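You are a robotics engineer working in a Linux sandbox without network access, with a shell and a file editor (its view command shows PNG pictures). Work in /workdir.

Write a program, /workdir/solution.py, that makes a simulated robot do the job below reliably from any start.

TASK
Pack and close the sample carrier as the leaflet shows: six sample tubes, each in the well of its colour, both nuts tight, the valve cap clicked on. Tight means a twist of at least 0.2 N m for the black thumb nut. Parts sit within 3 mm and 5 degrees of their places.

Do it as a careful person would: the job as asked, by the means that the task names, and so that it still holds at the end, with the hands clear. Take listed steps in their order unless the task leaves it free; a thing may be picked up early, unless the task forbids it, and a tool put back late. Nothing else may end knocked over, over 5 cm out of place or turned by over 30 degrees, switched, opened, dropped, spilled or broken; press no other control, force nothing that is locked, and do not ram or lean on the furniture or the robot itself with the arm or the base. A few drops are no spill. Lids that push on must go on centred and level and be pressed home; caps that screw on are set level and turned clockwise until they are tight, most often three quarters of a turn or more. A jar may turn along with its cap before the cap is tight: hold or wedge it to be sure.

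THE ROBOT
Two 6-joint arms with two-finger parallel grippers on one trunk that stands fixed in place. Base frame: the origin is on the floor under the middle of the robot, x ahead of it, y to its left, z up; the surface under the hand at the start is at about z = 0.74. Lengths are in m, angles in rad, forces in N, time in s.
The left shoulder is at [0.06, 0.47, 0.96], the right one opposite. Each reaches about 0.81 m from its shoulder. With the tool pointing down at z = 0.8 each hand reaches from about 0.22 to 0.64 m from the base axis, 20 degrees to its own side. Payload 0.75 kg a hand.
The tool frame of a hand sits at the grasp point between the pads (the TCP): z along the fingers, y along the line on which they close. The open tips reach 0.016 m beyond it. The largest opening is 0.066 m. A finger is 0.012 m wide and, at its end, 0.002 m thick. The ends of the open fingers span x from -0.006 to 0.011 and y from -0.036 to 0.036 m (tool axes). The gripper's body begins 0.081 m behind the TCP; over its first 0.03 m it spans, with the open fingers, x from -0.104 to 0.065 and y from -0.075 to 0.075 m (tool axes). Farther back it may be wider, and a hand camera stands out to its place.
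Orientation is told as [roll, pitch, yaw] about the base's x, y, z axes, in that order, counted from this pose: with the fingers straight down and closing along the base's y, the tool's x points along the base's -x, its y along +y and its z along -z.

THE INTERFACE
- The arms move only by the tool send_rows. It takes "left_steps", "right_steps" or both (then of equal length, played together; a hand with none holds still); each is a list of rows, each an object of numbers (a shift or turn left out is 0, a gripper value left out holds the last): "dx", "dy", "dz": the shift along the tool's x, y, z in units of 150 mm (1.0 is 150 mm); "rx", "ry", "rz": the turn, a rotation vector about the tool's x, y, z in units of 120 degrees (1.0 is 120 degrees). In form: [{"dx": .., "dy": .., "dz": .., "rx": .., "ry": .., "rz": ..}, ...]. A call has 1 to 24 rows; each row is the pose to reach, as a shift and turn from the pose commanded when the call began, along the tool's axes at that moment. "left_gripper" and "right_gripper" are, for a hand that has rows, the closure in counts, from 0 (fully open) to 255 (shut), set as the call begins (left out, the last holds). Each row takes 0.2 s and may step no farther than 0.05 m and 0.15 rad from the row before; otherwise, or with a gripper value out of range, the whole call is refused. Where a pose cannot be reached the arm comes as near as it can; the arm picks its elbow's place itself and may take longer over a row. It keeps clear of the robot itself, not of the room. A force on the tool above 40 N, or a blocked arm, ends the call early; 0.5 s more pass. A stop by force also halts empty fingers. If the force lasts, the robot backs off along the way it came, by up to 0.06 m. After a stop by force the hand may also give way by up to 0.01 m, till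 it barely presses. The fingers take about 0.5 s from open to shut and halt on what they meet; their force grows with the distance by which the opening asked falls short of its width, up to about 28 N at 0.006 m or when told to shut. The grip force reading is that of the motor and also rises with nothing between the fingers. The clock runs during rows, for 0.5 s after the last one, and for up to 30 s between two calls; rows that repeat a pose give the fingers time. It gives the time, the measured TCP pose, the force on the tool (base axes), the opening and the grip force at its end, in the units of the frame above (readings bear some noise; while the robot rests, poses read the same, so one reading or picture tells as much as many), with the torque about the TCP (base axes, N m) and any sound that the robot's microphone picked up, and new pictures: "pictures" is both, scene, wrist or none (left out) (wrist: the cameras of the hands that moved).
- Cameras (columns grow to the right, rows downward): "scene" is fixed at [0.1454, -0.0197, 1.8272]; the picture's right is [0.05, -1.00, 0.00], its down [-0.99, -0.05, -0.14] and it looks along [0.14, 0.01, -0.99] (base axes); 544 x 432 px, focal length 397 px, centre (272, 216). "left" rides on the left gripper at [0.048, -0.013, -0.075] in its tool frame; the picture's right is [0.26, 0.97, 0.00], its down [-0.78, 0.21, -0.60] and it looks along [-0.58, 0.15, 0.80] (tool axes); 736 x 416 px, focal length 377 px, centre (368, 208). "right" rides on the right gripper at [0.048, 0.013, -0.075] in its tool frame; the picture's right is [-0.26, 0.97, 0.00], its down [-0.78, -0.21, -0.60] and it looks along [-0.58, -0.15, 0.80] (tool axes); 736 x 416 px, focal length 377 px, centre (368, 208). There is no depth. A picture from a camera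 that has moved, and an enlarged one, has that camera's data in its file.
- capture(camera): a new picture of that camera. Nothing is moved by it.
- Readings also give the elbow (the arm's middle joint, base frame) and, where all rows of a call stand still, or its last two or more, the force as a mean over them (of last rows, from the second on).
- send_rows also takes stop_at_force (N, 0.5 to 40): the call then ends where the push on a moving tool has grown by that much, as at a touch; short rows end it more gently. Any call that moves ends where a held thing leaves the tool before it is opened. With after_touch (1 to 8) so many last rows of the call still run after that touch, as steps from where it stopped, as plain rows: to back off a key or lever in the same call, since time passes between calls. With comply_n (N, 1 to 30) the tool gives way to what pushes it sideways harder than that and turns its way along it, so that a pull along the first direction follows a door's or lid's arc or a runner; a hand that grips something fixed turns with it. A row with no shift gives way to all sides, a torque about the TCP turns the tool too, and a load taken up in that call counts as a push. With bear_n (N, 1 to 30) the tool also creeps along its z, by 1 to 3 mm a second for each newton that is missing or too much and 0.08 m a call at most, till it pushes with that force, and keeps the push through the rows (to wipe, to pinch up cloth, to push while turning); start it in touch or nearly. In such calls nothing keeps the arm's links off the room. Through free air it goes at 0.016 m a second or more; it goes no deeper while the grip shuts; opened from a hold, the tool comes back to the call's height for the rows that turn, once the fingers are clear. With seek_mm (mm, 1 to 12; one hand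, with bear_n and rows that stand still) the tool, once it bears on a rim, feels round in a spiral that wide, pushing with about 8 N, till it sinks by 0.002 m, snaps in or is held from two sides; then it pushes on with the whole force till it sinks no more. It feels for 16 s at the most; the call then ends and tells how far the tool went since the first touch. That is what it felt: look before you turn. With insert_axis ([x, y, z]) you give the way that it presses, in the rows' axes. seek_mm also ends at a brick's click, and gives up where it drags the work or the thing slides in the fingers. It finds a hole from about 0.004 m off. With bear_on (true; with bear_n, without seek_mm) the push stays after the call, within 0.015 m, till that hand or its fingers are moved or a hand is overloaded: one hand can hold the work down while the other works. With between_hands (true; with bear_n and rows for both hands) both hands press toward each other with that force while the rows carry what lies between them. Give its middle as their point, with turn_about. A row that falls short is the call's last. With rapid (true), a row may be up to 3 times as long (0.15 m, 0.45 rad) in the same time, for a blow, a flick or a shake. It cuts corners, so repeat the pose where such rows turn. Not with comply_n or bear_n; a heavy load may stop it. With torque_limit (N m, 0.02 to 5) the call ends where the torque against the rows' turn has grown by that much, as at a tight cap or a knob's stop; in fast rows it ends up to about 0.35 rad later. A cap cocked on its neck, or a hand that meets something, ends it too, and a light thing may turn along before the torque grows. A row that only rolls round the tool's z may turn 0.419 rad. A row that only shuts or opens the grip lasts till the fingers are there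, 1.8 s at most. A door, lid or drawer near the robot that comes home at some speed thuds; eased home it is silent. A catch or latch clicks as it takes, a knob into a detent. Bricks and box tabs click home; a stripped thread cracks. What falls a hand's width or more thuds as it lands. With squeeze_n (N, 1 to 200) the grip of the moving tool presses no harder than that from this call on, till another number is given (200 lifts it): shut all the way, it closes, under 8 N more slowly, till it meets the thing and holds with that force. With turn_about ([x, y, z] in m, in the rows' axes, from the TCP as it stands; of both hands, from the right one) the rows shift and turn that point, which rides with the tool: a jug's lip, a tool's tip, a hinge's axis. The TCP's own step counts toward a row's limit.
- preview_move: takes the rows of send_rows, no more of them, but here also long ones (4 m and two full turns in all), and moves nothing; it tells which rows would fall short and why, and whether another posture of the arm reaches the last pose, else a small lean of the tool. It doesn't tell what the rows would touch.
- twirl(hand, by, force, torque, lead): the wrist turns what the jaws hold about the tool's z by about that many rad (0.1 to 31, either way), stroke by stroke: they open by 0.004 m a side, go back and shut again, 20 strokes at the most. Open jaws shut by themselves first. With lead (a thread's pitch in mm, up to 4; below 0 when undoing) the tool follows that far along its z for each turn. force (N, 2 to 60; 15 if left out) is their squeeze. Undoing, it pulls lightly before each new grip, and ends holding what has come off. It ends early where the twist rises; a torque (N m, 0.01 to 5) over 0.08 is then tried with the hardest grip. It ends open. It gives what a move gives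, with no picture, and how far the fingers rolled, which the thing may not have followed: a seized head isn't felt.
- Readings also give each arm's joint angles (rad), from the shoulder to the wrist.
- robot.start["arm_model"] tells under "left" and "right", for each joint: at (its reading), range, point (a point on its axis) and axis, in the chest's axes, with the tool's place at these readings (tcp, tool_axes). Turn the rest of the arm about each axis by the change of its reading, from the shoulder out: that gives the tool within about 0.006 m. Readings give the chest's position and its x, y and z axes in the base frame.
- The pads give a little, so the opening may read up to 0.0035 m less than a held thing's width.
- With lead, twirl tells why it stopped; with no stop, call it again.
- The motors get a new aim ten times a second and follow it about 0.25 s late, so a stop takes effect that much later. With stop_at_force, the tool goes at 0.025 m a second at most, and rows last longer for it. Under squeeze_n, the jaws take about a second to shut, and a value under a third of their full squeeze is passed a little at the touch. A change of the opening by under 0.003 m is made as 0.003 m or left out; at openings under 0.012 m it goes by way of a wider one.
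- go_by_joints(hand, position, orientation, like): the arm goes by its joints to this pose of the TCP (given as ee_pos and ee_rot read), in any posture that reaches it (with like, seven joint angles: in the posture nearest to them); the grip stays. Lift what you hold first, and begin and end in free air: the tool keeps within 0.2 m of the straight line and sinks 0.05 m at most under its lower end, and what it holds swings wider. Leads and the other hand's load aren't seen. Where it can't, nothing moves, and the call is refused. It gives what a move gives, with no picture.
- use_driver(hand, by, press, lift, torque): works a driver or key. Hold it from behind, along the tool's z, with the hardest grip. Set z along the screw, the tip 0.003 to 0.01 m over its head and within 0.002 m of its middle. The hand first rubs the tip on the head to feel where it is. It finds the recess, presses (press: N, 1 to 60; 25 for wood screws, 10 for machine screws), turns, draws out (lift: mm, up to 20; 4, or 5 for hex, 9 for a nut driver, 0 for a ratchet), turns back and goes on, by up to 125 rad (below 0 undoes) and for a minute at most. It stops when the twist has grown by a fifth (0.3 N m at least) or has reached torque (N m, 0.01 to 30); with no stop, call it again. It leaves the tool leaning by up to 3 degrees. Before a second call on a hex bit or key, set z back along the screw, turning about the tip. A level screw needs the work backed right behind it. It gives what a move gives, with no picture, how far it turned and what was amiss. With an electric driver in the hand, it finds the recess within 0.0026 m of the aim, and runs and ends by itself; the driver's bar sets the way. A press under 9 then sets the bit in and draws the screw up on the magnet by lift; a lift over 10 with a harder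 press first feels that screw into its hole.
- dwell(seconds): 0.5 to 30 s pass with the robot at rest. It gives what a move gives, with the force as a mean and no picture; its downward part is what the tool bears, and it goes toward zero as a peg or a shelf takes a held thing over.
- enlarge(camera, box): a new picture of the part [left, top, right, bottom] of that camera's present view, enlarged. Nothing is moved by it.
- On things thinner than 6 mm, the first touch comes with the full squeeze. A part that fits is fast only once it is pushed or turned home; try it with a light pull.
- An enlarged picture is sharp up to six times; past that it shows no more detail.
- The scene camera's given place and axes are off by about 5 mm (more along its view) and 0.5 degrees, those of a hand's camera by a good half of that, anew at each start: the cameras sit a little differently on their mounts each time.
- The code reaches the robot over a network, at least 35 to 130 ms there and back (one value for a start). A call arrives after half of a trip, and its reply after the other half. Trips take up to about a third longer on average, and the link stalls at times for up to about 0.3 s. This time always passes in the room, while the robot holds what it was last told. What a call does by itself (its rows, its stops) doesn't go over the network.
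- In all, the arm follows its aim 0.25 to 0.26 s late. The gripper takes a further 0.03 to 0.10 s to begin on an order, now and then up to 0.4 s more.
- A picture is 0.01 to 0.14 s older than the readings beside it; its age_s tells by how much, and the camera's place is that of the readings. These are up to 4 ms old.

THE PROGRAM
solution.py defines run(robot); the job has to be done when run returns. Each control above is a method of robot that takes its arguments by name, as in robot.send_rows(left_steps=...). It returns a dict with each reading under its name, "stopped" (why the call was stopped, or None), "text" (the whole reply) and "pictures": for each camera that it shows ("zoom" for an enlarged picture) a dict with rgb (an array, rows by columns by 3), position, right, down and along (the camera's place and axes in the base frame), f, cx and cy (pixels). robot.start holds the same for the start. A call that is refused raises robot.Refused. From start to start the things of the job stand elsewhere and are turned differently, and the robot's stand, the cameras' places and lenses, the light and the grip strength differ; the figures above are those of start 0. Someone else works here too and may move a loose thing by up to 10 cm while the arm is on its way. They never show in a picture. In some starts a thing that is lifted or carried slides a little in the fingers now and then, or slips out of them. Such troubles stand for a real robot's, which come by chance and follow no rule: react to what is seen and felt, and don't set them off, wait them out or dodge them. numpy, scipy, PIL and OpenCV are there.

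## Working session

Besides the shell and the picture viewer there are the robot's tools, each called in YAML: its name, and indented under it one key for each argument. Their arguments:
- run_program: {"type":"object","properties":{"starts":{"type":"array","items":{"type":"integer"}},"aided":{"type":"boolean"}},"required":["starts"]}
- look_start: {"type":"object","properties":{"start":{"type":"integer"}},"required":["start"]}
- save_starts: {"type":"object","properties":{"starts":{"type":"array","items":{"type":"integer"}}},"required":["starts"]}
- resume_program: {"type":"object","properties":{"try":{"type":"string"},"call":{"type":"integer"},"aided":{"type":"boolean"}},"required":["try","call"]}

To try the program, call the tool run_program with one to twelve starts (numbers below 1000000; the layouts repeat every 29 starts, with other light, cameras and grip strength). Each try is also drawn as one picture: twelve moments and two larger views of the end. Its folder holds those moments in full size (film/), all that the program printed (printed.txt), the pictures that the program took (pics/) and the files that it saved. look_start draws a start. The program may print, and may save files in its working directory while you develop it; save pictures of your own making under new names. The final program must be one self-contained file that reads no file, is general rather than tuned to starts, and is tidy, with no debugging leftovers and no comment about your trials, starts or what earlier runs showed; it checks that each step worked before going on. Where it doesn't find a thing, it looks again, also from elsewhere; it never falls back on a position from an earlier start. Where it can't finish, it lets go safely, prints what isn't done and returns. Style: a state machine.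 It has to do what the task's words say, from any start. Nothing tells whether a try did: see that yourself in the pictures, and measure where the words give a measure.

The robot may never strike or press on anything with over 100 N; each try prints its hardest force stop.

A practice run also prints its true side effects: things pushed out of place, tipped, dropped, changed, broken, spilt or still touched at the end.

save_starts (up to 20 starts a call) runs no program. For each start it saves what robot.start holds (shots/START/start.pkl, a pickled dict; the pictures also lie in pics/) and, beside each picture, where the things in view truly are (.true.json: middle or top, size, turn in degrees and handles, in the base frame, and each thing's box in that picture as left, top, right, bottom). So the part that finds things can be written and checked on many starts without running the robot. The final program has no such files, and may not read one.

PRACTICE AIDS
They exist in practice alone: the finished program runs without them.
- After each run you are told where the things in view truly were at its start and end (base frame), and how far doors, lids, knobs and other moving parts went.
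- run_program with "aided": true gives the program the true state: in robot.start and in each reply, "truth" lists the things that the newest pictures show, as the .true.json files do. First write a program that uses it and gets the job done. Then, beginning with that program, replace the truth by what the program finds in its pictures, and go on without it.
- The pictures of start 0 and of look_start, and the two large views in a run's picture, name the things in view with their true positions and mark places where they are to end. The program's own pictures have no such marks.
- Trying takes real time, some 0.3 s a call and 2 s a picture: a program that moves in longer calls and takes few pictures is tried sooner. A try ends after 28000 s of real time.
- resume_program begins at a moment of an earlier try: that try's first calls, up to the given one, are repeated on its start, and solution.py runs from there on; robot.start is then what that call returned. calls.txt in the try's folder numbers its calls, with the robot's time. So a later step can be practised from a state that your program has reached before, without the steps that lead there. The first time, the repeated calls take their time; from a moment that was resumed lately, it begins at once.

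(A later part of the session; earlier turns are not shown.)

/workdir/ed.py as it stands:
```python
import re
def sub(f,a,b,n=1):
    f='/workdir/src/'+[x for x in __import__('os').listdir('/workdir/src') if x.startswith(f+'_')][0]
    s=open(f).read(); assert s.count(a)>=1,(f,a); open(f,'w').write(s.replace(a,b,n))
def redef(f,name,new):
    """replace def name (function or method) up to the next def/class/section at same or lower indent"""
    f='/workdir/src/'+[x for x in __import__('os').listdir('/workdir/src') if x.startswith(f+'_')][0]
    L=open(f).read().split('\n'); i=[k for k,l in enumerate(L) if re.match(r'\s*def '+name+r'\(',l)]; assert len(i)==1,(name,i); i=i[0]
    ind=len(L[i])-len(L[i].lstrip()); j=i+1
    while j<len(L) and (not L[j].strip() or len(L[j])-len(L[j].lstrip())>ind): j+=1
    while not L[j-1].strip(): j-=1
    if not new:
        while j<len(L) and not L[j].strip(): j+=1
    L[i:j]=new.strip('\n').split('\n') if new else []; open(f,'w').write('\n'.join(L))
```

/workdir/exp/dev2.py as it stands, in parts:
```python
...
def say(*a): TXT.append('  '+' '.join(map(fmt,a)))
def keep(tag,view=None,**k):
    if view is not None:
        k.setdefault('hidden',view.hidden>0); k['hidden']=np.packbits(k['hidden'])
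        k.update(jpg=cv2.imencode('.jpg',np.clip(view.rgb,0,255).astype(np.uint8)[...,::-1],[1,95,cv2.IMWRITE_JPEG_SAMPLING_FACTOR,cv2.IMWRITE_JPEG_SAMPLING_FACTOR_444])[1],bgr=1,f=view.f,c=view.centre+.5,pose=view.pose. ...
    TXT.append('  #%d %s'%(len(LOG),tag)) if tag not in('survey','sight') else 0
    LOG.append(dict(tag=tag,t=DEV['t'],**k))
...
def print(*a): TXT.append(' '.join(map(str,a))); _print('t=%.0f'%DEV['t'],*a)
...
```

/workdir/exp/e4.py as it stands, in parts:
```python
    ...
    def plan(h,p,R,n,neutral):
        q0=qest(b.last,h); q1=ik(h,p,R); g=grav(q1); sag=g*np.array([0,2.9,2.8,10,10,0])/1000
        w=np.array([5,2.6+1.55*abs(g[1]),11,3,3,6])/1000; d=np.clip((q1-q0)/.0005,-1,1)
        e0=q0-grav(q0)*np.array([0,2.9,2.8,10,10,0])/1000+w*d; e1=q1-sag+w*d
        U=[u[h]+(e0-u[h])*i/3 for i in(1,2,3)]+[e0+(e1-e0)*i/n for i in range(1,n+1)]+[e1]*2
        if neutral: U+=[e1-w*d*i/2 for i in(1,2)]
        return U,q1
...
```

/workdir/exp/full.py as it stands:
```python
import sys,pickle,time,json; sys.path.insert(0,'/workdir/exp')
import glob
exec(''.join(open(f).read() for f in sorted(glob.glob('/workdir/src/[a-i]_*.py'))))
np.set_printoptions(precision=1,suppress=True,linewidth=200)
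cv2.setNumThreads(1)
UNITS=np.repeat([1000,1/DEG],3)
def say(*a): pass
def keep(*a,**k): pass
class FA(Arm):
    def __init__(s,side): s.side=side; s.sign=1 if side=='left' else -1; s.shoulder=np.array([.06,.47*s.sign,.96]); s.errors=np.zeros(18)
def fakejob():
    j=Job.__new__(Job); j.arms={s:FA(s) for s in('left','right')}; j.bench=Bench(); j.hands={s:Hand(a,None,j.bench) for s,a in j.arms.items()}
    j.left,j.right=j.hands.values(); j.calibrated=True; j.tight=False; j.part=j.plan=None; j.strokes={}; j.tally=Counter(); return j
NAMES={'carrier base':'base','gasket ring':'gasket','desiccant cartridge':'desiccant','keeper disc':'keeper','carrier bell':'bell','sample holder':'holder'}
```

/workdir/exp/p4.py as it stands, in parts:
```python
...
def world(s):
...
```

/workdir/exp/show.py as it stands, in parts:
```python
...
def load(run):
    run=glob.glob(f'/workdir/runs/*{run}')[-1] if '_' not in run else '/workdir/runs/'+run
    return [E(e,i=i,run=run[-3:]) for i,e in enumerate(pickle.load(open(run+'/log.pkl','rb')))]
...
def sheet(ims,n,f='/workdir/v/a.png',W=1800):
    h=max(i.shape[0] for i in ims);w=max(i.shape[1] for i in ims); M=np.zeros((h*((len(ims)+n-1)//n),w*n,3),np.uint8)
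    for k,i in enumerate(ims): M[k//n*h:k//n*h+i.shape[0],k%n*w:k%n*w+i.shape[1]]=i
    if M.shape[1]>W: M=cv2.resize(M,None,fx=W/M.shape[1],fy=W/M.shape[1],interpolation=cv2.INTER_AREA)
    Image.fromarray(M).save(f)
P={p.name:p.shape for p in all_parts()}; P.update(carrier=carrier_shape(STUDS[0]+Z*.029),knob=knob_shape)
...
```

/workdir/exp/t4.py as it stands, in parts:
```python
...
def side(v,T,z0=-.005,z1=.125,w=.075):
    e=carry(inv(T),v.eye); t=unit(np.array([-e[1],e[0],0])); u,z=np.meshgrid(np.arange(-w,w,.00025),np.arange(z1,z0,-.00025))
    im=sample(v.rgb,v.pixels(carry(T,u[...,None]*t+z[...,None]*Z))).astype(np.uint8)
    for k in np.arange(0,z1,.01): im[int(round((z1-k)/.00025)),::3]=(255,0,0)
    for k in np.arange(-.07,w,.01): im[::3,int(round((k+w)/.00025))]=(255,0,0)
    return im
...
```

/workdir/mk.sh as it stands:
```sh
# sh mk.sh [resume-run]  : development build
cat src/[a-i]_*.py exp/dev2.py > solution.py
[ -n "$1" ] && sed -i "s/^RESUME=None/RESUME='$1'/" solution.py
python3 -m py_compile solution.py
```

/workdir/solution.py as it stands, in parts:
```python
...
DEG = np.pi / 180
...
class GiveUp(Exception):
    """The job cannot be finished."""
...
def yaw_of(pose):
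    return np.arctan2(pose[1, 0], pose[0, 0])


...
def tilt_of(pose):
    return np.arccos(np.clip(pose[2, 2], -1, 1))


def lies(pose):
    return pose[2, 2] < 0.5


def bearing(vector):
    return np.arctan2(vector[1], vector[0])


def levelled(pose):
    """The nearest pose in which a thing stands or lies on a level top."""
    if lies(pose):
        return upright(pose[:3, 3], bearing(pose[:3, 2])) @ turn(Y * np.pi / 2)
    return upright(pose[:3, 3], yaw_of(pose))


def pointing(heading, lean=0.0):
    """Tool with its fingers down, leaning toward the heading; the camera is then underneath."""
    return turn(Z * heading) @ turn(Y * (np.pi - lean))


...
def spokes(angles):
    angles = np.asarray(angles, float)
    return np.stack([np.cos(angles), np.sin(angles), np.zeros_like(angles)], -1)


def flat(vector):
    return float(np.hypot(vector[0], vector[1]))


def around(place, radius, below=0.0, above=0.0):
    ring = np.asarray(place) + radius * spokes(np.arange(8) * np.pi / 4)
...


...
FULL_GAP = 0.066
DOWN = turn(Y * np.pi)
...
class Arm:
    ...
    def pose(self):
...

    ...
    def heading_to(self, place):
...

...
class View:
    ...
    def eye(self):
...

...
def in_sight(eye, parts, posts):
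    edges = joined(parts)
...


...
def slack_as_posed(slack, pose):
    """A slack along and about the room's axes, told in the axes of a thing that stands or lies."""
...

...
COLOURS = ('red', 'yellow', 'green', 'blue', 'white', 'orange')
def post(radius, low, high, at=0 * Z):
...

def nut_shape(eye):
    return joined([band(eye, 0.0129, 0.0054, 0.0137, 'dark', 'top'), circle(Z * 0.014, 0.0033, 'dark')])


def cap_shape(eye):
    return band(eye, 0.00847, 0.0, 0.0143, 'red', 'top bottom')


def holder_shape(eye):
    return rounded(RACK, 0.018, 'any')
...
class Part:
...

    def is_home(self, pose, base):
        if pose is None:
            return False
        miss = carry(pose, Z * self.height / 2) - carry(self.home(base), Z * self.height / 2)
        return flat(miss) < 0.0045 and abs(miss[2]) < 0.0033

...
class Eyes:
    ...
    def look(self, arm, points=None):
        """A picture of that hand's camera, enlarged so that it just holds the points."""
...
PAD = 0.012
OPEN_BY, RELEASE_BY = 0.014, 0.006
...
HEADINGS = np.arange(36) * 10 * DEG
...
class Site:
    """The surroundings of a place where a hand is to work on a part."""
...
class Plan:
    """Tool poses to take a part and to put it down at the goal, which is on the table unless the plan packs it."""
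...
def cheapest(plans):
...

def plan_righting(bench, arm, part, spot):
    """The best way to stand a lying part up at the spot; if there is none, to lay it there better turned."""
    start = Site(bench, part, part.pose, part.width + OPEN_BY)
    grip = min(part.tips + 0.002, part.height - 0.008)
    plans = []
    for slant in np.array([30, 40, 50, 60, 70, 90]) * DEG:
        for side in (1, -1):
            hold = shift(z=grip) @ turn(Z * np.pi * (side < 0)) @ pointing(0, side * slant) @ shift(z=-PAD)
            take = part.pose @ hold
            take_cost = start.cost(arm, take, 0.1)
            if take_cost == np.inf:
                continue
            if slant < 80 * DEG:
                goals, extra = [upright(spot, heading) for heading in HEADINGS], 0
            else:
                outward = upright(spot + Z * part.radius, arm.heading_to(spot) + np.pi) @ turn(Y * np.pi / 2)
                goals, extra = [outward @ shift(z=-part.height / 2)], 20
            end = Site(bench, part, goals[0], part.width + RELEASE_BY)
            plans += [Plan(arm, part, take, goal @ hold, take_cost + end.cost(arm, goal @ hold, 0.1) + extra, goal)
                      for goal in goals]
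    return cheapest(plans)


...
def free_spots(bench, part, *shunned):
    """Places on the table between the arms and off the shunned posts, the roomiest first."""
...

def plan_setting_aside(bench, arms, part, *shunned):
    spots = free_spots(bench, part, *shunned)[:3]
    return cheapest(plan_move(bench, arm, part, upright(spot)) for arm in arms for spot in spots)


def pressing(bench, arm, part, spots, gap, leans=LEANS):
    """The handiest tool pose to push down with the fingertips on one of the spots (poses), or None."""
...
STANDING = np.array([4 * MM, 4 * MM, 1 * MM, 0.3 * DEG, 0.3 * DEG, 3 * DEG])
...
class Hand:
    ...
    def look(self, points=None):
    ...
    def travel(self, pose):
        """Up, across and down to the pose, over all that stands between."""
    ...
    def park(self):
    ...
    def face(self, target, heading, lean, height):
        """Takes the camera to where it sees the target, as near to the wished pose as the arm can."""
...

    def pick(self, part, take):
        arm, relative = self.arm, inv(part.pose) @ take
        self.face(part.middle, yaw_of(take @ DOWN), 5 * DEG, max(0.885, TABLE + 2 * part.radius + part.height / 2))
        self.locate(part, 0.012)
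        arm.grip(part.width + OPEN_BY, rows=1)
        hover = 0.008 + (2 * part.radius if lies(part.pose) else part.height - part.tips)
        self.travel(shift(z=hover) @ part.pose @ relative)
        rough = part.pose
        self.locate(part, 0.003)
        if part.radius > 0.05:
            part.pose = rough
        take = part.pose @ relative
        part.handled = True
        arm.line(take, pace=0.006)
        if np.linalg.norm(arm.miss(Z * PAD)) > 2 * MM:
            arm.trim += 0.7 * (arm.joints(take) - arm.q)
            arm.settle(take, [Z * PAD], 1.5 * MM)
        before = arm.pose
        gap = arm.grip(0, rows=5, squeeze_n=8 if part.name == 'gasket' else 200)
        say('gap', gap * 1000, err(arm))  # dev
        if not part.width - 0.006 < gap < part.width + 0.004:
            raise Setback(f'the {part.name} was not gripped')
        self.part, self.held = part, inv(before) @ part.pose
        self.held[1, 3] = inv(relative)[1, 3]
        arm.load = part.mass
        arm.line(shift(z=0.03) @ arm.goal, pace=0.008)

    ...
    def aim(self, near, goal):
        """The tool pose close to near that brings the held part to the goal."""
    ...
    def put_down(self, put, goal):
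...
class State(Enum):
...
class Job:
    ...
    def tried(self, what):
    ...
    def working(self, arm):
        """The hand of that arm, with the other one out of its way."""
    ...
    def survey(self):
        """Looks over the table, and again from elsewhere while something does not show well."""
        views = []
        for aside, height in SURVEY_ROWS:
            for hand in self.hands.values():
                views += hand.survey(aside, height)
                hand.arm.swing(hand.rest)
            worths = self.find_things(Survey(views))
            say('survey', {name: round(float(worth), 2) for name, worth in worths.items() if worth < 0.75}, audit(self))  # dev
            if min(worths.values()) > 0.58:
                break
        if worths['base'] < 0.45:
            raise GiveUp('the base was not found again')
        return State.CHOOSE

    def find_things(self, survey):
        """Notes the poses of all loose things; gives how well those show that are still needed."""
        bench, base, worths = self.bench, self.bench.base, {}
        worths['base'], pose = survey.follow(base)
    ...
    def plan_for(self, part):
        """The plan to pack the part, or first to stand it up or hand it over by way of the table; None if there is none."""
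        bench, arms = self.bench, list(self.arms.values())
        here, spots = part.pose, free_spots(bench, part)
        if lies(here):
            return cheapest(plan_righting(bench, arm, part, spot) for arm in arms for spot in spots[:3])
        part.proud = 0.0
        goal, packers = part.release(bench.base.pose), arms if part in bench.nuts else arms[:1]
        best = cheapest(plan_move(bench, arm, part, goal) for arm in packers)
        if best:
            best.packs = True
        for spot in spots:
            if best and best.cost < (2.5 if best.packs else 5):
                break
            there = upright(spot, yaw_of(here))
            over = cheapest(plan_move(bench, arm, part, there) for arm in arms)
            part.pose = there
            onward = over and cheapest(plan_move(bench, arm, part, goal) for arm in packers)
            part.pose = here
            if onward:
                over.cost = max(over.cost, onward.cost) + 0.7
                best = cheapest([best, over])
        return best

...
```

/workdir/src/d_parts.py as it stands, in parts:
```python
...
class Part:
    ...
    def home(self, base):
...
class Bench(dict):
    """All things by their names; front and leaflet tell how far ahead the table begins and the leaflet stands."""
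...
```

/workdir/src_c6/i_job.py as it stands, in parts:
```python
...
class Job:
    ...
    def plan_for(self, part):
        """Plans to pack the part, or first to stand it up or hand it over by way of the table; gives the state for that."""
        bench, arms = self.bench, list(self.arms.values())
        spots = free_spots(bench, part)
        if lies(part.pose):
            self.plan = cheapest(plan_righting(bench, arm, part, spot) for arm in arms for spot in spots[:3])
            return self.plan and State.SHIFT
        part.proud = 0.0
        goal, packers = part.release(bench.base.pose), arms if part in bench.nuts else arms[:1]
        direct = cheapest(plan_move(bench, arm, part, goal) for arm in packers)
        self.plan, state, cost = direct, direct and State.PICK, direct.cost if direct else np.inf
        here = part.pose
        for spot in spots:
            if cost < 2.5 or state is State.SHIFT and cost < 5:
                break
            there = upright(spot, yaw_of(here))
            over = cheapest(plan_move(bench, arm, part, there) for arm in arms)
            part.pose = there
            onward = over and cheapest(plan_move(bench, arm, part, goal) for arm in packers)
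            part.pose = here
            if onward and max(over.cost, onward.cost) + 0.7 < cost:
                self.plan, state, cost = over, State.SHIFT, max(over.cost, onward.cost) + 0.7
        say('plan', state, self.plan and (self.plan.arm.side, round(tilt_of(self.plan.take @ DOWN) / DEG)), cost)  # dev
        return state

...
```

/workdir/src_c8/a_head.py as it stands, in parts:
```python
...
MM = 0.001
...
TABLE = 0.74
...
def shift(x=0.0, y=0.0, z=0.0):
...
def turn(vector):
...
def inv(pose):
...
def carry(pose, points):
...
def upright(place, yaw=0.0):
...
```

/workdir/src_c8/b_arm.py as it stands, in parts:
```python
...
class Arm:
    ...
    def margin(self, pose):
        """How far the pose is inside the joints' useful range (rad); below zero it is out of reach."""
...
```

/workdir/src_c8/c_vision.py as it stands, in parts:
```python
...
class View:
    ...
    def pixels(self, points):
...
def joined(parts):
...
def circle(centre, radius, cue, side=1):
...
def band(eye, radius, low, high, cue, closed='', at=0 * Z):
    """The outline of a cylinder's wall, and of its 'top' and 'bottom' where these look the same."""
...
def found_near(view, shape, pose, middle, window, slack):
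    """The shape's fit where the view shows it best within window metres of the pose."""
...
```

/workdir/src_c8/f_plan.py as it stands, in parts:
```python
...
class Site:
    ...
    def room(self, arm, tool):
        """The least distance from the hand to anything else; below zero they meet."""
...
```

View /workdir/v/a.png

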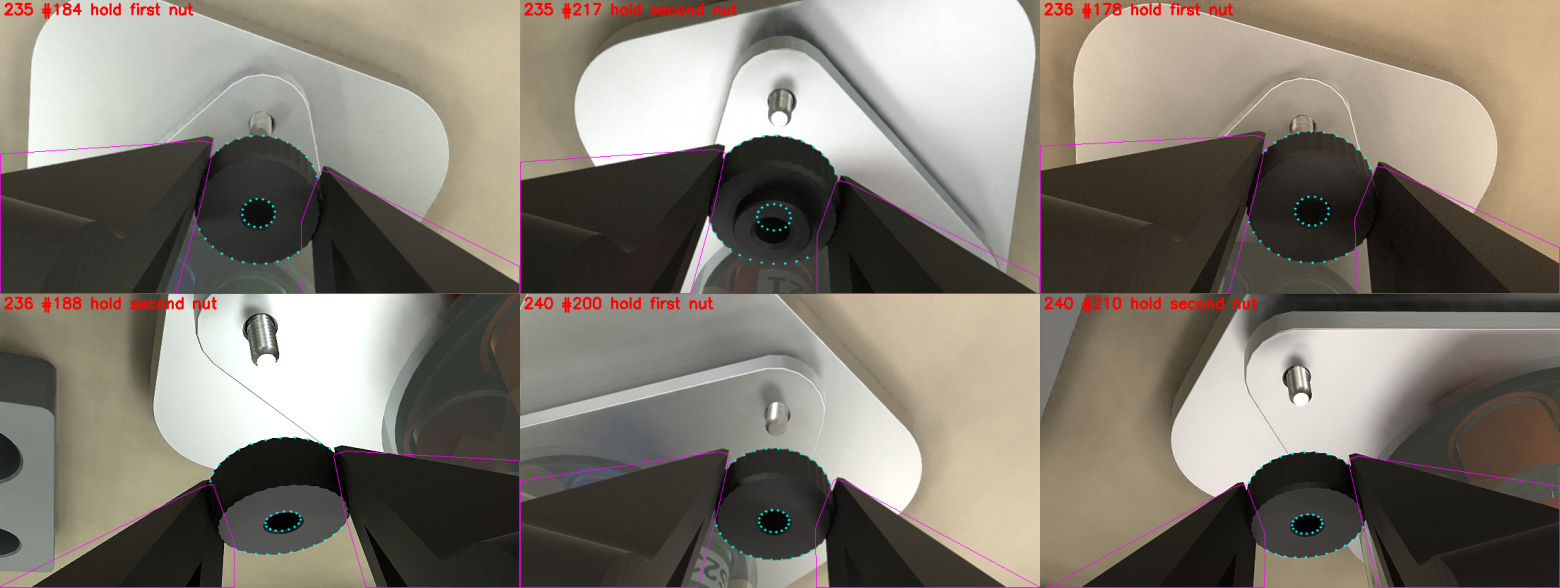

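```bash
cd /workdir/exp; cat > n1.py <<'EOF'
from show import *
L=load('034_start235'); ims=[]
FL=shift(z=.014)@turn(Y*np.pi)
def shp(lo,r,h0):
    def s(eye):
        return joined([band(eye,.0129,lo,.0137,'dark','top bottom'),circle(Z*h0,.0033,'dark')])
    return s
for i in (214,215):
    e=L[i]; v=e['v']; g=upright([*e['fit'][:2,3],TABLE])@FL
    for lo,h0 in ((.0054,0),(.0044,0),(.0034,0),(.0054,.002),(.0054,.001)):
        f=found_near(v,shp(lo,0,h0),g,Z*.007,.005,np.array([4*MM,4*MM,1*MM,.005,.005,.05]))
        print(i,lo,h0,(f.pose-g)[:3,3]*1000,'%.2f'%f.support)
    f=found_near(v,shp(.0054,0,0),g,Z*.007,.005,np.array([4*MM,4*MM,1*MM,.005,.005,.05]))
    v.rgb=np.clip(v.rgb*3,0,255)
    c=v.pixels(carry(f.pose,Z*.007)); k=2.5
    im=cv2.warpAffine(v.rgb.astype(np.uint8),np.float32([[k,0,400-k*c[0]],[0,k,350-k*c[1]]]),(800,700),flags=cv2.INTER_CUBIC)
    for ed,col in ((shp(.0054,0,0)(carry(inv(f.pose),v.eye)),(0,255,255)),(circle(Z*0,.0075,'any'),(255,0,0)),(circle(Z*.0054,.0075,'any'),(255,255,0))):
        for u in (v.pixels(carry(f.pose,ed.points))-c)*k+[400,350]: cv2.circle(im,(int(u[0]),int(u[1])),2,col,-1)
    ims.append(im)
sheet(ims,2,W=1300)
EOF
python3 n1.py
```

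```text
214 0.0054 0 [0.5 1.6 0.3] 0.81
214 0.0044 0 [ 0.5  1.5 -0.5] 0.76
214 0.0034 0 [ 0.5  1.4 -1. ] 0.79
214 0.0054 0.002 [0.5 1.6 0.5] 0.97
214 0.0054 0.001 [0.5 1.5 0.3] 0.95
215 0.0054 0 [0.  0.1 0.3] 0.73
215 0.0044 0 [-0.  -0.1 -0.6] 0.76
215 0.0034 0 [ 0.3  0.6 -1.9] 0.77
215 0.0054 0.002 [0.1 0.2 0.5] 0.92
215 0.0054 0.001 [0.  0.  0.2] 0.92
```

View /workdir/v/a.png

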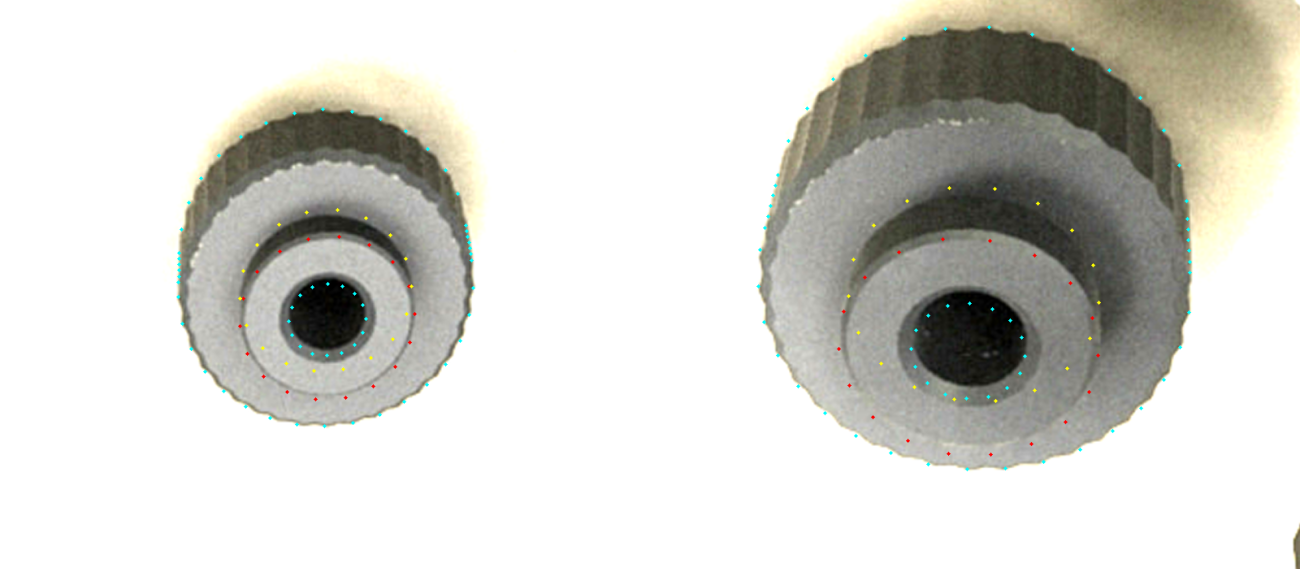

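```bash
cd /workdir; cat > /tmp/e3.py <<'EOF'
import sys; sys.path.insert(0,'/workdir')
from ed import *
sub('a','''def bearing(vector):''','''def inverted(pose):
    return pose[2, 2] < -0.5


def bearing(vector):''')
redef('a','levelled','''
def levelled(pose):
    """The nearest pose in which a thing stands, lies or is upside down on a level top."""
    if lies(pose) and not inverted(pose):
        return upright(pose[:3, 3], bearing(pose[:3, 2])) @ turn(Y * np.pi / 2)
    return upright(pose[:3, 3], yaw_of(pose)) @ turn(X * np.pi * inverted(pose))
''')
redef('d','nut_shape','''
def nut_shape(eye):
    """The knurled rim, the collar under it where that stands out against the ground, and the hole."""
    collar, rim = band(eye, 0.0073, 0.0005, 0.0045, 'dark', 'bottom'), [post(0.0135, 0.005, 0.014)]
    hole = circle(Z * (0.014 if eye[2] > 0 else 0.0015), 0.0033, 'dark')
    return joined([band(eye, 0.0129, 0.0054, 0.0137, 'dark', 'top bottom'), in_sight(-eye, [in_sight(eye, [collar], rim)], rim),
                   *[hole] * bool(abs(eye[2] - 0.007) > 0.35 * flat(eye))])
''')
redef('d','cap_shape','''
def cap_shape(eye):
    socket = circle(0 * Z, 0.005, 'bright', -1)
    return joined([band(eye, 0.00847, 0.0, 0.0143, 'red', 'top bottom'), *[socket] * bool(-eye[2] > 0.35 * flat(eye))])
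''')
sub('d','''    def is_home(self, pose, base):''','''    def lying(self, place, heading):
        """Its pose on its side at that place of the table, with its top toward the heading."""
        return upright(place + Z * self.radius, heading) @ turn(Y * np.pi / 2) @ shift(z=-self.height / 2)

    def is_home(self, pose, base):''')
redef('f','plan_righting','''
def plan_righting(bench, arm, part, goal):
    """The best way to turn a fallen part a quarter turn toward upright at the goal, else to lay it there better turned."""
    start, spot, plans = Site(bench, part, part.pose, part.width + OPEN_BY), goal[:3, 3], []
    if inverted(part.pose):
        grip, spins = part.height - 0.009, HEADINGS[::2]
        ways = [((125, 135, 145), [part.lying(spot, heading) for heading in HEADINGS], 0)]
    else:
        grip, spins = max(part.tips + 0.004, 0.009), [0]
        ways = [((30, 40, 50, 60, 70), [upright(spot, heading) for heading in HEADINGS], 0),
                ((90,), [part.lying(spot, arm.heading_to(spot) + np.pi)], 20)]
    for slants, goals, extra in ways:
        end = Site(bench, part, goals[0], part.width + RELEASE_BY)
        for slant in np.r_[slants, np.negative(slants)] * DEG:
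            hold = upright(Z * grip, np.pi * (slant < 0)) @ pointing(0, slant) @ shift(z=-PAD)
            takes = [part.pose @ turn(Z * spin) @ hold for spin in spins]
            cost, take = min(((start.cost(arm, take, 0.1), take) for take in takes), key=by_score)
            if cost < np.inf:
                plans += [Plan(arm, part, take, goal @ hold, cost + end.cost(arm, goal @ hold, 0.1) + extra, goal) for goal in goals]
    return cheapest(plans)
''')
redef('f','plan_setting_aside','''
def plan_setting_aside(bench, arms, part, *shunned):
    """The best way to bring the part to a free spot, righting it on the way if it has fallen."""
    planner, spots = plan_righting if lies(part.pose) else plan_move, free_spots(bench, part, *shunned)[:3]
    return cheapest(planner(bench, arm, part, upright(spot)) for arm in arms for spot in spots)
''')
sub('i','''        here, spots = part.pose, free_spots(bench, part)
        if lies(here):
            return cheapest(plan_righting(bench, arm, part, spot) for arm in arms for spot in spots[:3])
''','''        here = part.pose
        if lies(here):
            return plan_setting_aside(bench, arms, part)
''')
sub('i','''        for spot in spots:
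            if best and''','''        for spot in free_spots(bench, part):
            if best and''')
sub('g','''    def pick(self, part, take):''','''    def inspect(self, part):
        """Finds from two sides which way up a small part has come to rest."""
        place, middle, fits = part.place, Z * part.height / 2, []
        poses = [upright(place), upright(place + 2 * middle) @ turn(X * np.pi)] + [part.lying(place, yaw) for yaw in HEADINGS[::2]]
        for aside in (-45 * DEG, 45 * DEG):
            self.face(place + middle, self.arm.heading_to(place) + aside, 10 * DEG, 0.885)
            view = self.look(around(place, 0.028, 0, 0.026))
            fits.append([found_near(view, part.shape, pose, middle, 0.012, slack_as_posed(STANDING, pose)) for pose in poses])
            keep('inspect', view, name=part.name, fit=max(fits[-1], key=by_support).pose, guess=part.pose)  # dev
        supports = np.mean([[fit.support for fit in row] for row in fits], 0)
        supports[0] += 0.05
        say('inspect', part.name, np.int32(supports * 100))  # dev
        part.pose = levelled(fits[-1][supports.argmax()].pose)

    def pick(self, part, take):''')
sub('i','''            raise GiveUp('the base was not found again')
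''','''            raise GiveUp('the base was not found again')
        small = [part for part in self.bench.unpacked if part.shape in (nut_shape, cap_shape) and part.pose is not None]
        for part in small:
            if any(other.handled and other.shape is part.shape for other in small):
                self.working(min(self.arms.values(), key=lambda arm: flat(part.place - arm.shoulder))).inspect(part)
''')
EOF
python3 /tmp/e3.py; sh mk.sh; python3 exp/lint.py solution.py
cat > exp/drop.py <<'EOF'


class Test(Job):
    staged=False
    def tip(self,part,goal_of,slants,grip,spins):
        plans=[]
        for arm in self.arms.values():
            start=Site(self.bench,part,part.pose,part.width+OPEN_BY)
            for spot in free_spots(self.bench,part)[:2]:
                goals=[goal_of(spot,h) for h in self.rng.permutation(HEADINGS)[:8]]; end=Site(self.bench,part,goals[0],part.width+RELEASE_BY)
                for slant in np.r_[slants,np.negative(slants)]*DEG:
                    hold=upright(Z*grip,np.pi*(slant<0))@pointing(0,slant)@shift(z=-PAD)
                    cost,take=min(((start.cost(arm,t,.1),t) for t in [part.pose@turn(Z*s)@hold for s in spins]),key=by_score)
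                    if cost<np.inf: plans+=[Plan(arm,part,take,g@hold,cost+end.cost(arm,g@hold,.1),g) for g in goals]
        p=cheapest(plans); say('TIP',part.name,p and (p.arm.side,p.cost))
        if p:
            h=self.working(p.arm); h.pick(part,p.take); h.put_down(p.put,p.goal); self.working(p.arm).inspect(part)
    def drop(self,part):
        p=plan_setting_aside(self.bench,self.arms.values(),part); say('DROP',part.name,p and p.cost)
        if not p: return
        h=self.working(p.arm); h.pick(part,p.take); g=shift(z=self.rng.uniform(.02,.04))@p.goal
        g=g@turn(spokes(self.rng.uniform(1.6,4.7))*0+Y*self.rng.choice([-1,1])*20*DEG)
        h.travel(h.aim(p.put,g)); h.arm.grip(FULL_GAP); h.part=None; h.arm.load=0; part.pose=p.goal; h.park()
    def choose(self):
        b=self.bench
        if not self.staged:
            self.staged=True; self.rng=np.random.default_rng(int(b.base.place[0]*1e6)); k=int(self.rng.integers(6))
            for part,flip in ((b['valve cap'],k%2),(b['first nut'],1-k%2)):
                self.tip(part,part.lying,(35,45,55),.009,HEADINGS[::2])
                if flip and lies(part.pose): self.tip(part,lambda s,h:upright(s+Z*part.height,h)@turn(X*np.pi),(125,135,145),part.height-.009,[0])
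            self.drop(b['desiccant'] if k<2 else b[COLOURS[int(self.rng.integers(6))]+' tube'])
            return State.RECOVER
        for part in b.unpacked:
            if part.pose is None: print('LOST',part.name)
            elif lies(part.pose):
                self.plan=self.plan_for(part); self.part=part
                say('RIGHT',part.name,tilt_of(part.pose)/DEG,self.plan and (self.plan.arm.side,round(self.plan.cost,1),round(tilt_of(self.plan.take@DOWN)/DEG),round(tilt_of(self.plan.put@DOWN)/DEG),round(tilt_of(self.plan.goal)/DEG)))
                if self.plan: return State.SHIFT
                print('NO PLAN',part.name)
        if self.tried('end')<2: return State.RECOVER
        return State.DONE
Job=Test
EOF
cat src/[a-i]_*.py exp/dev2.py exp/drop.py > solution.py; python3 exp/lint.py solution.py; cat exp/p4.py | head -40
```

```text
unused local ball in link_blocks
unused local step in back_off
unused local unspun in swing
unused local name in genexpr
unused local reach in refine
unused local ys in slab
unused local side in hand_blocks
unused local pairs in hand_points
unused local yaws in sight
unused local errors in misses
unused local placed in misses
unused local target in survey_poses
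unused local end in plan_move
unused local turned in plan_move
unused local extra in plan_righting
unused local end in plan_righting
unused local hold in plan_righting
unused local foot in face
unused local shape in study_hold
unused local pivot in study_hold
unused local top in see_packed
unused local shape in see_packed
unused local slack in see_stud
unused local before in tow
unused local yaw in candidates
unused local middle in proven
unused globals {'run', 'os'}
unused methods set()
unknown attrs {'values', 'CORNER', 'SPAN'}
long lines 16
unused local ball in link_blocks
unused local step in back_off
unused local unspun in swing
unused local name in genexpr
unused local reach in refine
unused local ys in slab
unused local side in hand_blocks
unused local pairs in hand_points
unused local yaws in sight
unused local errors in misses
unused local placed in misses
unused local target in survey_poses
unused local end in plan_move
unused local turned in plan_move
unused local extra in plan_righting
unused local end in plan_righting
unused local hold in plan_righting
unused local foot in face
unused local shape in study_hold
unused local pivot in study_hold
unused local top in see_packed
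unused local shape in see_packed
unused local slack in see_stud
unused local before in tow
unused local yaw in candidates
unused local middle in proven
unused local spot in tip
unused local end in tip
unused local hold in tip
unused local take in tip
unused globals {'os', 'run'}
unused methods set()
unknown attrs {'values', 'CORNER', 'SPAN'}
long lines 19
from full import *
from multiprocessing import Pool
TR=json.load(open('/workdir/truth.json'))
def world(s):
    j=fakejob(); P=j.bench; nuts=['first nut','second nut']
    for t in TR[str(s)]:
        n=NAMES.get(t['name'],t['name'].replace('sample ',''))
        if n=='black thumb nut': n=nuts.pop(0)
        if n in P: P[n].pose=upright(t['centre'][:2]+[t['foot_top_z'][0]],t['yaw']*DEG)
    for c,k in zip(('yellow','green','blue','white','orange','red'),(1,2,3,4,5,0)): P[c+' tube'].station=WELLS[k]
    P.leaflet=P.base.place[0]+.13; P.front=P.posts()[:,0].min()-.045
    return j
def one(s):
    j=world(s); P=j.bench; out=[]; t0=time.time()
    miss=[n for n,p in P.items() if p.pose is None and n!='gasket rest']
    for n in miss: P[n].packed=bool(P[n].seat); P[n].pose=P[n].home(P.base.pose) if P[n].seat else None
    try:
      for _ in range(60):
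        st=j.choose()
        if st is State.DONE: break
        if st is State.SHIFT: out.append('%s>%s%.1f'%(j.part.name[:3],j.plan.arm.side[0],j.plan.cost)+'!'*(not P['gasket'].packed)); j.part.pose=j.plan.goal
        elif st is State.PICK:
            if j.plan.cost>2.5 or j.plan.arm.side!='left': out.append('%s:%s%.1f'%(j.part.name[:3],j.plan.arm.side[0],j.plan.cost))
            j.part.packed=True; j.part.proud=.0057*('nut' in j.part.name); j.part.pose=j.part.home(P.base.pose)
        elif st is State.RUN_DOWN: k=j.plan_strokes(P.nuts[0]); out.append('st1 %s l%d a%d'%(k.arm.side[0],k.lean/DEG,k.arc/DEG)); P.nuts[0].proud=.001
        elif st is State.TIGHTEN:
            for n in P.nuts: k=j.plan_strokes(n); out.append('%s l%d a%d'%(k.arm.side[0],k.lean/DEG,k.arc/DEG) if k else 'NOSTROKE')
            j.tight=True
        elif st is State.TOW:
            p=plan_tow(P,j.left.arm,j.arms.values(),P.nuts[0])
            if not p: out.append('NOTOW'); break
            if p.in_the_way:
                j.tow(); out.append('aside %s>%s%.1f'%(j.part.name[:3],j.plan.arm.side[0],j.plan.cost)); j.part.pose=j.plan.goal; continue
            old=P.base.pose; P.set_base(p.path[-1]@inv(p.path[0])@P.base.pose); j.strokes.clear(); out.append('TOW %d base %s %d'%(len(p.path)*5,(P.base.pose-old)[:2,3]*1000,wrapped(yaw_of(P.base.pose)-yaw_of(old))/DEG))
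    except (Setback,GiveUp) as e: out.append('!! %s'%e)
    print(s,'%.0fs'%(time.time()-t0),miss or '',' | '.join(out),flush=True)
if __name__=='__main__': Pool(2).map(one,list(map(int,sys.argv[1:])) or range(29),1)
```

```bash
cd /workdir; python3 - <<'EOF'
from ed import *
sub('g','place, middle, fits = part.place, Z * part.height / 2, []','place, middle, fits = np.r_[part.middle[:2], TABLE], Z * part.height / 2, []')
EOF
sed -i 's/print(.unused local./0 and print("unused local"/' exp/lint.py; cd exp; cat > r1.py <<'EOF'
from p4 import *
def one(s):
    rng=np.random.default_rng(s); out=[]
    for name,inv_ in (('first nut',1),('valve cap',1),('first nut',0),('valve cap',0),('red tube',0),('desiccant',0)):
        j=world(s); P=j.bench; p=P[name]
        for q in P.values():
            if q is p: break
            if q.seat: q.packed=True; q.pose=q.home(P.base.pose)
        if p.pose is None: continue
        pl=np.r_[p.place[:2],TABLE]
        if name=='red tube': pl=free_spots(P,p)[int(rng.integers(3))]
        p.pose=upright(pl+Z*p.height)@turn(X*np.pi) if inv_ else p.lying(pl,rng.uniform(0,6.28)); o=name[-6:]+':'
        for _ in range(5):
            if not lies(p.pose): break
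            k=j.plan_for(p)
            if not k: o+=' NONE'; break
            o+=' %s%.1f'%(k.arm.side[0],k.cost); p.pose=k.goal
        out.append(o)
    print(s,' | '.join(out),flush=True)
if __name__=='__main__': Pool(2).map(one,range(0,29,2),1)
EOF
time python3 r1.py; cat > r2.py <<'EOF'
from show import *
import os
for d in sorted(glob.glob('/workdir/runs/034_*')):
    L=load(os.path.basename(d)); o=[]; last=None
    for e in L:
        if e['tag']=='locate' and e['name'] in('first nut','second nut','valve cap') and last!=e['name']:
            p=Bench()[e['name']]; pl=np.r_[e['fit'][:2,3],TABLE]; m=Z*p.height/2
            poses=[upright(pl),upright(pl+2*m)@turn(X*np.pi)]+[p.lying(pl,y) for y in HEADINGS[::2]]
            s=[found_near(e['v'],p.shape,g,m,.012,slack_as_posed(STANDING,g)).support for g in poses]; del e['v']
            o.append('%s %d/%d/%d'%(e['name'][-3:],s[0]*100,s[1]*100,max(s[2:])*100))
        last=e['tag']=='locate' and e['name']
    print(d[-3:],' '.join(o))
EOF
time python3 r2.py
```

```text
2 st nut: l1.7 r20.5 r20.5 r20.5 r20.5 | ve cap: NONE | st nut: l21.1 l20.5 l20.5 l20.5 l20.5 | ve cap: NONE | d tube: l2.0 | iccant: l3.8
0 st nut: r2.2 r21.0 r20.5 r20.5 r20.5 | ve cap: l2.2 l21.3 l20.6 l20.6 l20.6 | st nut: r20.8 r20.5 r20.5 r20.5 r20.5 | ve cap: l20.7 l20.6 l20.6 l20.6 l20.6 | d tube: r3.7 | iccant: NONE
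4 st nut: l2.0 l21.9 l20.5 l20.5 l20.5 | ve cap: r2.3 l22.0 l20.6 l20.6 l20.6 | st nut: l21.5 l20.5 l20.5 l20.5 l20.5 | ve cap: r4.8 | d tube: l4.5 | iccant: NONE
6 st nut: l2.0 r21.2 r20.5 r20.5 r20.5 | ve cap: l3.0 NONE | st nut: l20.6 l20.5 l20.5 l20.5 l20.5 | ve cap: NONE | d tube: l20.9 l20.6 l20.6 l20.6 l20.6 | iccant: l2.8
8 st nut: r2.4 r21.1 r20.5 r20.5 r20.5 | ve cap: r2.4 r21.2 r20.6 r20.6 r20.6 | st nut: NONE | ve cap: l21.3 l20.6 l20.6 l20.6 l20.6 | d tube: r2.2 | iccant: r1.7
10 st nut: l1.7 l21.7 l20.5 l20.5 l20.5 | ve cap: l2.4 r20.6 r20.6 r20.6 r20.6 | st nut: l23.3 l20.5 l20.5 l20.5 l20.5 | ve cap: l20.8 l20.6 l20.6 l20.6 l20.6 | d tube: l2.4 | iccant: l1.7
12 st nut: l1.9 r21.1 r20.5 r20.5 r20.5 | ve cap: r2.3 l21.4 l20.6 l20.6 l20.6 | st nut: l4.2 | ve cap: r2.6 | d tube: l1.9 | iccant: l2.1
14 st nut: l1.7 r21.1 r20.5 r20.5 r20.5 | ve cap: r2.3 l20.6 l20.6 l20.6 l20.6 | st nut: l1.9 | ve cap: r2.8 | d tube: r21.7 r20.5 r20.5 r20.5 r20.5 | iccant: NONE
16 st nut: l1.7 r21.1 r20.5 r20.5 r20.5 | ve cap: l2.0 l21.6 l20.6 l20.6 l20.6 | st nut: l20.7 l20.5 l20.5 l20.5 l20.5 | ve cap: l20.7 l20.6 l20.6 l20.6 l20.6 | d tube: r21.1 r20.5 r20.5 r20.5 r20.5 | iccant: NONE
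18 st nut: NONE | ve cap: r2.6 l21.0 l20.6 l20.6 l20.6 | st nut: NONE | ve cap: l3.7 | d tube: r2.0 | iccant: l2.7
22 st nut: l1.9 r22.0 r20.5 r20.5 r20.5 | ve cap: NONE | st nut: NONE | ve cap: NONE | d tube: r20.5 r20.5 r20.5 r20.5 r20.5 | iccant: l4.2
20 st nut: l2.2 r21.0 r20.5 r20.5 r20.5 | ve cap: l2.0 r21.2 r20.6 r20.6 r20.6 | st nut: l2.5 | ve cap: l21.6 r22.2 r20.6 r20.6 r20.6 | d tube: r2.0 | iccant: l3.5
26 st nut: l1.7 r3.8 | ve cap: r2.2 l22.0 l20.6 l20.6 l20.6 | st nut: l22.0 r21.1 r20.5 r20.5 r20.5 | ve cap: r3.6 | d tube: r2.3 | iccant: NONE
24 st nut: l1.7 l21.1 l20.5 l20.5 l20.5 | ve cap: l1.9 r21.3 r20.6 r20.6 r20.6 | st nut: l5.8 | ve cap: l20.6 l20.6 l20.6 l20.6 l20.6 | d tube: r2.3 | iccant: NONE
28 st nut: l1.8 r20.5 r20.5 r20.5 r20.5 | ve cap: l1.9 l22.0 l20.6 l20.6 l20.6 | st nut: l2.1 | ve cap: NONE | d tube: r22.4 r20.5 r20.5 r20.5 r20.5 | iccant: NONE
233 nut 95/78/30 nut 98/76/33 nut 98/73/32 nut 94/78/30 cap 100/72/41
234 nut 97/76/30 nut 100/77/28 cap 100/72/44
235 nut 98/79/30 nut 96/78/31 nut 76/95/33
236 nut 99/80/32 nut 96/79/36 cap 100/72/44
238 nut 100/78/31 nut 99/79/29 cap 97/71/46
239 nut 100/79/29 nut 98/79/27 cap 100/72/44
240 nut 99/78/30 nut 96/77/33 cap 100/72/44
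242 nut 100/79/28 nut 100/78/31 nut 100/80/32 cap 100/72/37
243 nut 100/80/31 nut 97/73/35 cap 100/72/41
245 nut 97/76/30 nut 94/78/29 cap 100/72/41 cap 100/71/44
247 nut 98/77/32 nut 98/77/33 cap 100/72/39
248 nut 98/78/28 nut 98/78/30 nut 100/71/31 cap 100/72/44
real	0m28.877s
user	0m54.865s
sys	0m0.083s

real	0m10.605s
user	0m10.598s
sys	0m0.160s
```

```bash
cd /workdir/exp; cat > r3.py <<'EOF'
from p4 import *
j=world(0); P=j.bench
for q in P.values():
    if q.name not in('base',): q.pose=None
P.base.pose=upright([.6,.5,TABLE]); P.leaflet=.7
arm=j.arms['left']
for name in ('first nut','red tube'):
  p=P[name]; grip=max(p.tips+.004,.009)
  for spot in (np.array([.33,.05,TABLE]),np.array([.4,.3,TABLE])):
    print(name,spot*100,'heading_to',arm.heading_to(spot)/DEG)
    for slant in (30,40,50,60,70,-30,-40,-50,-60,-70):
        hold=upright(Z*grip,np.pi*(slant<0))@pointing(0,slant*DEG)@shift(z=-PAD)
        def ch(site,t):
            m=min(arm.margin(t),arm.margin(shift(z=.1)@t))
            return '.' if m<=0 else 'x' if site.room(arm,t)<.0005 else '#'
        hs=HEADINGS+arm.heading_to(spot)
        a=''.join(ch(Site(P,p,p.lying(spot,h),p.width+OPEN_BY),p.lying(spot,h)@hold) for h in hs)
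        b=''.join(ch(Site(P,p,upright(spot),p.width+RELEASE_BY),upright(spot,h)@hold) for h in hs)
        print('%4d'%slant,a,b)
EOF
python3 r3.py
```

```text
first nut [33.  5. 74.] heading_to -57.2647737278924
  30 .........xxxx...........xxxx........ ..############.........############.
  40 ........xxxxxx.........xxxxxx....... ....########.............########...
  50 .......########.......xxxxxxx#...... .....######...............######....
  60 .....############...xxxxxxxx####.... ......xxxx.................xxxx.....
  70 ##################.################# ......xxx...................xxx.....
 -30 .........xxxx...........xxxx........ ..xxxxxxxx####.........############.
 -40 ........######.........######....... ....xxxxxxx#.............########...
 -50 .......########.......########...... .....xxxxxx...............xxxxxx....
 -60 .....############...############.... ......xxxx.................xxxx.....
 -70 ..#################################. ......xxx...................xxx.....
first nut [40. 30. 74.] heading_to -26.565051177077986
  30 ....xxxxxxxxx...........xxxxxxxxx... ....############.....############...
  40 xxxxxxxxxxxxx...........xxxxxxxxxxxx .....###########.....###########....
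  50 ##############.........############# ......##########.....##########.....
  60 ###############.......############## ......xxxxxxxxx.......xxxxxxxxx.....
  70 #################...################ .......xxxxxx...........xxxxxx......
 -30 ....xxxxxxxxx...........xxxxxxxxx... ....#############################...
 -40 ...##########...........##########.. .....###########################....
 -50 ...###########.........###########.. ......xxxxxxxxxxxxxxxxxxxxxxxxx.....
 -60 ...############.......############.. ......xxxxxxxxx.......xxxxxxxxx.....
 -70 ...##############...##############.. ......xxxxxxx...........xxxxxxx.....
red tube [33.  5. 74.] heading_to -57.2647737278924
  30 .........xxxx...........xxxx........ .#############.........#############
  40 ........xxxxxx.........xxxxxx....... ...##########...........##########..
  50 .......########.......xxxxxxx#...... .....#######.............#######....
  60 ......###########...xxxxxxxxx##..... ......#####...............#####.....
  70 ...###############.##xxxxxxx######.. ......xxxx.................####.....
 -30 .........####...........xxxx........ .#############.........#############
 -40 ........######.........######....... ...xxxxxxx###...........##########..
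 -50 .......########.......########...... .....xxxxxx#.............#######....
 -60 ......###########...###########..... ......xxxxx...............#####.....
 -70 ...###############################.. ......xxxx.................xxxx.....
red tube [40. 30. 74.] heading_to -26.565051177077986
  30 .....xxxxxxxx...........xxxxxxxx.... ..##############.....##############.
  40 ..xxxxxxxxxxx...........xxxxxxxxxxx. .....###########.....###########....
  50 ##############.........############# .....###########.....###########....
  60 ###############.......############## ......#########.......#########.....
  70 ################.....############### ......#######...........#######.....
 -30 .....########...........########.... ..#################################.
 -40 ...##########...........##########.. .....###########################....
 -50 ...###########.........###########.. .....############...############....
 -60 ...############.......############.. ......#########.......#########.....
 -70 ...#############.....#############.. ......xxxxxxx...........xxxxxxx.....
```

```bash
cd /workdir; python3 - <<'EOF'
from ed import *
redef('f','plan_righting','''
def plan_tipping(bench, arm, part, pose, goals, slants):
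    """The best way to bring a fallen part from the pose to one of the goals, with the fingers at a slant to its axis."""
    start, end = Site(bench, part, pose, part.width + OPEN_BY), Site(bench, part, goals[0], part.width + RELEASE_BY)
    grip, spins = (part.height - 0.009, HEADINGS[::2]) if inverted(pose) else (max(part.tips + 0.004, 0.009), [0])
    plans = []
    for slant in np.r_[slants, np.negative(slants)] * DEG:
        hold = upright(Z * grip, np.pi * (slant < 0)) @ pointing(0, slant) @ shift(z=-PAD)
        takes = [pose @ turn(Z * spin) @ hold for spin in spins]
        cost, take = min(((start.cost(arm, take, 0.08), take) for take in takes), key=by_score)
        if cost < np.inf:
            plans += [Plan(arm, part, take, goal @ hold, cost + end.cost(arm, goal @ hold, 0.08), goal) for goal in goals]
    return cheapest(plans)


def plan_righting(bench, arm, part, goal):
    """The best way to stand a fallen part up at the goal, or first to lay it there so that it can be stood up."""
    spot, upside_down = goal[:3, 3], inverted(part.pose)
    standing, steep = [upright(spot, heading) for heading in HEADINGS], (35, 42, 50, 58, 66)
    plans = [] if upside_down else [plan_tipping(bench, arm, part, part.pose, standing, steep)]
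    for heading in arm.heading_to(spot) + np.array([80, 100, -80, -100]) * DEG:
        laid = part.lying(spot, heading)
        first = plan_tipping(bench, arm, part, part.pose, [laid], (122, 130, 138) if upside_down else (50, 70, 90, 110, 130))
        then = first and plan_tipping(bench, arm, part, laid, standing, steep)
        if then:
            first.cost += then.cost + 3
            plans.append(first)
    return cheapest(plans)
''')
EOF
cd exp; time python3 r1.py
```

```text
2 st nut: l9.4 l4.1 | ve cap: NONE | st nut: l8.6 l4.2 | ve cap: NONE | d tube: l2.0 | iccant: l3.7
0 st nut: r10.2 r4.3 | ve cap: NONE | st nut: r6.6 r2.5 | ve cap: NONE | d tube: r3.8 | iccant: NONE
4 st nut: NONE | ve cap: NONE | st nut: l6.4 l2.4 | ve cap: r4.4 | d tube: l4.5 | iccant: NONE
6 st nut: NONE | ve cap: NONE | st nut: NONE | ve cap: NONE | d tube: r6.3 r2.1 | iccant: l4.0
10 st nut: NONE | ve cap: r10.7 r2.5 | st nut: l6.5 l2.4 | ve cap: l6.5 l2.4 | d tube: l2.7 | iccant: l1.7
8 st nut: r9.0 r2.3 | ve cap: NONE | st nut: NONE | ve cap: r7.4 r2.4 | d tube: r2.0 | iccant: r1.7
14 st nut: NONE | ve cap: l10.3 l3.9 | st nut: l1.9 | ve cap: r2.8 | d tube: l6.0 l1.8 | iccant: NONE
12 st nut: r10.2 r3.9 | ve cap: l10.3 l2.9 | st nut: l4.2 | ve cap: r2.6 | d tube: l1.9 | iccant: l2.2
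18 st nut: NONE | ve cap: NONE | st nut: NONE | ve cap: l3.7 | d tube: r2.1 | iccant: l2.8
16 st nut: r11.2 r2.8 | ve cap: NONE | st nut: l8.5 l4.5 | ve cap: l9.4 l5.3 | d tube: r5.9 r1.9 | iccant: NONE
20 st nut: NONE | ve cap: NONE | st nut: l2.4 | ve cap: l9.0 r2.9 | d tube: r2.0 | iccant: l5.6 l1.7
24 st nut: NONE | ve cap: NONE | st nut: l5.8 | ve cap: NONE | d tube: r2.1 | iccant: NONE
22 st nut: NONE | ve cap: NONE | st nut: l8.9 l2.9 | ve cap: NONE | d tube: r5.6 r1.8 | iccant: l5.6 l1.8
26 st nut: NONE | ve cap: NONE | st nut: l9.5 l4.3 | ve cap: r3.6 | d tube: r1.9 | iccant: NONE
28 st nut: NONE | ve cap: NONE | st nut: l2.1 | ve cap: l7.4 l3.3 | d tube: r6.9 r2.0 | iccant: r9.7 r2.6
real	1m37.142s
user	3m5.908s
sys	0m0.079s
```

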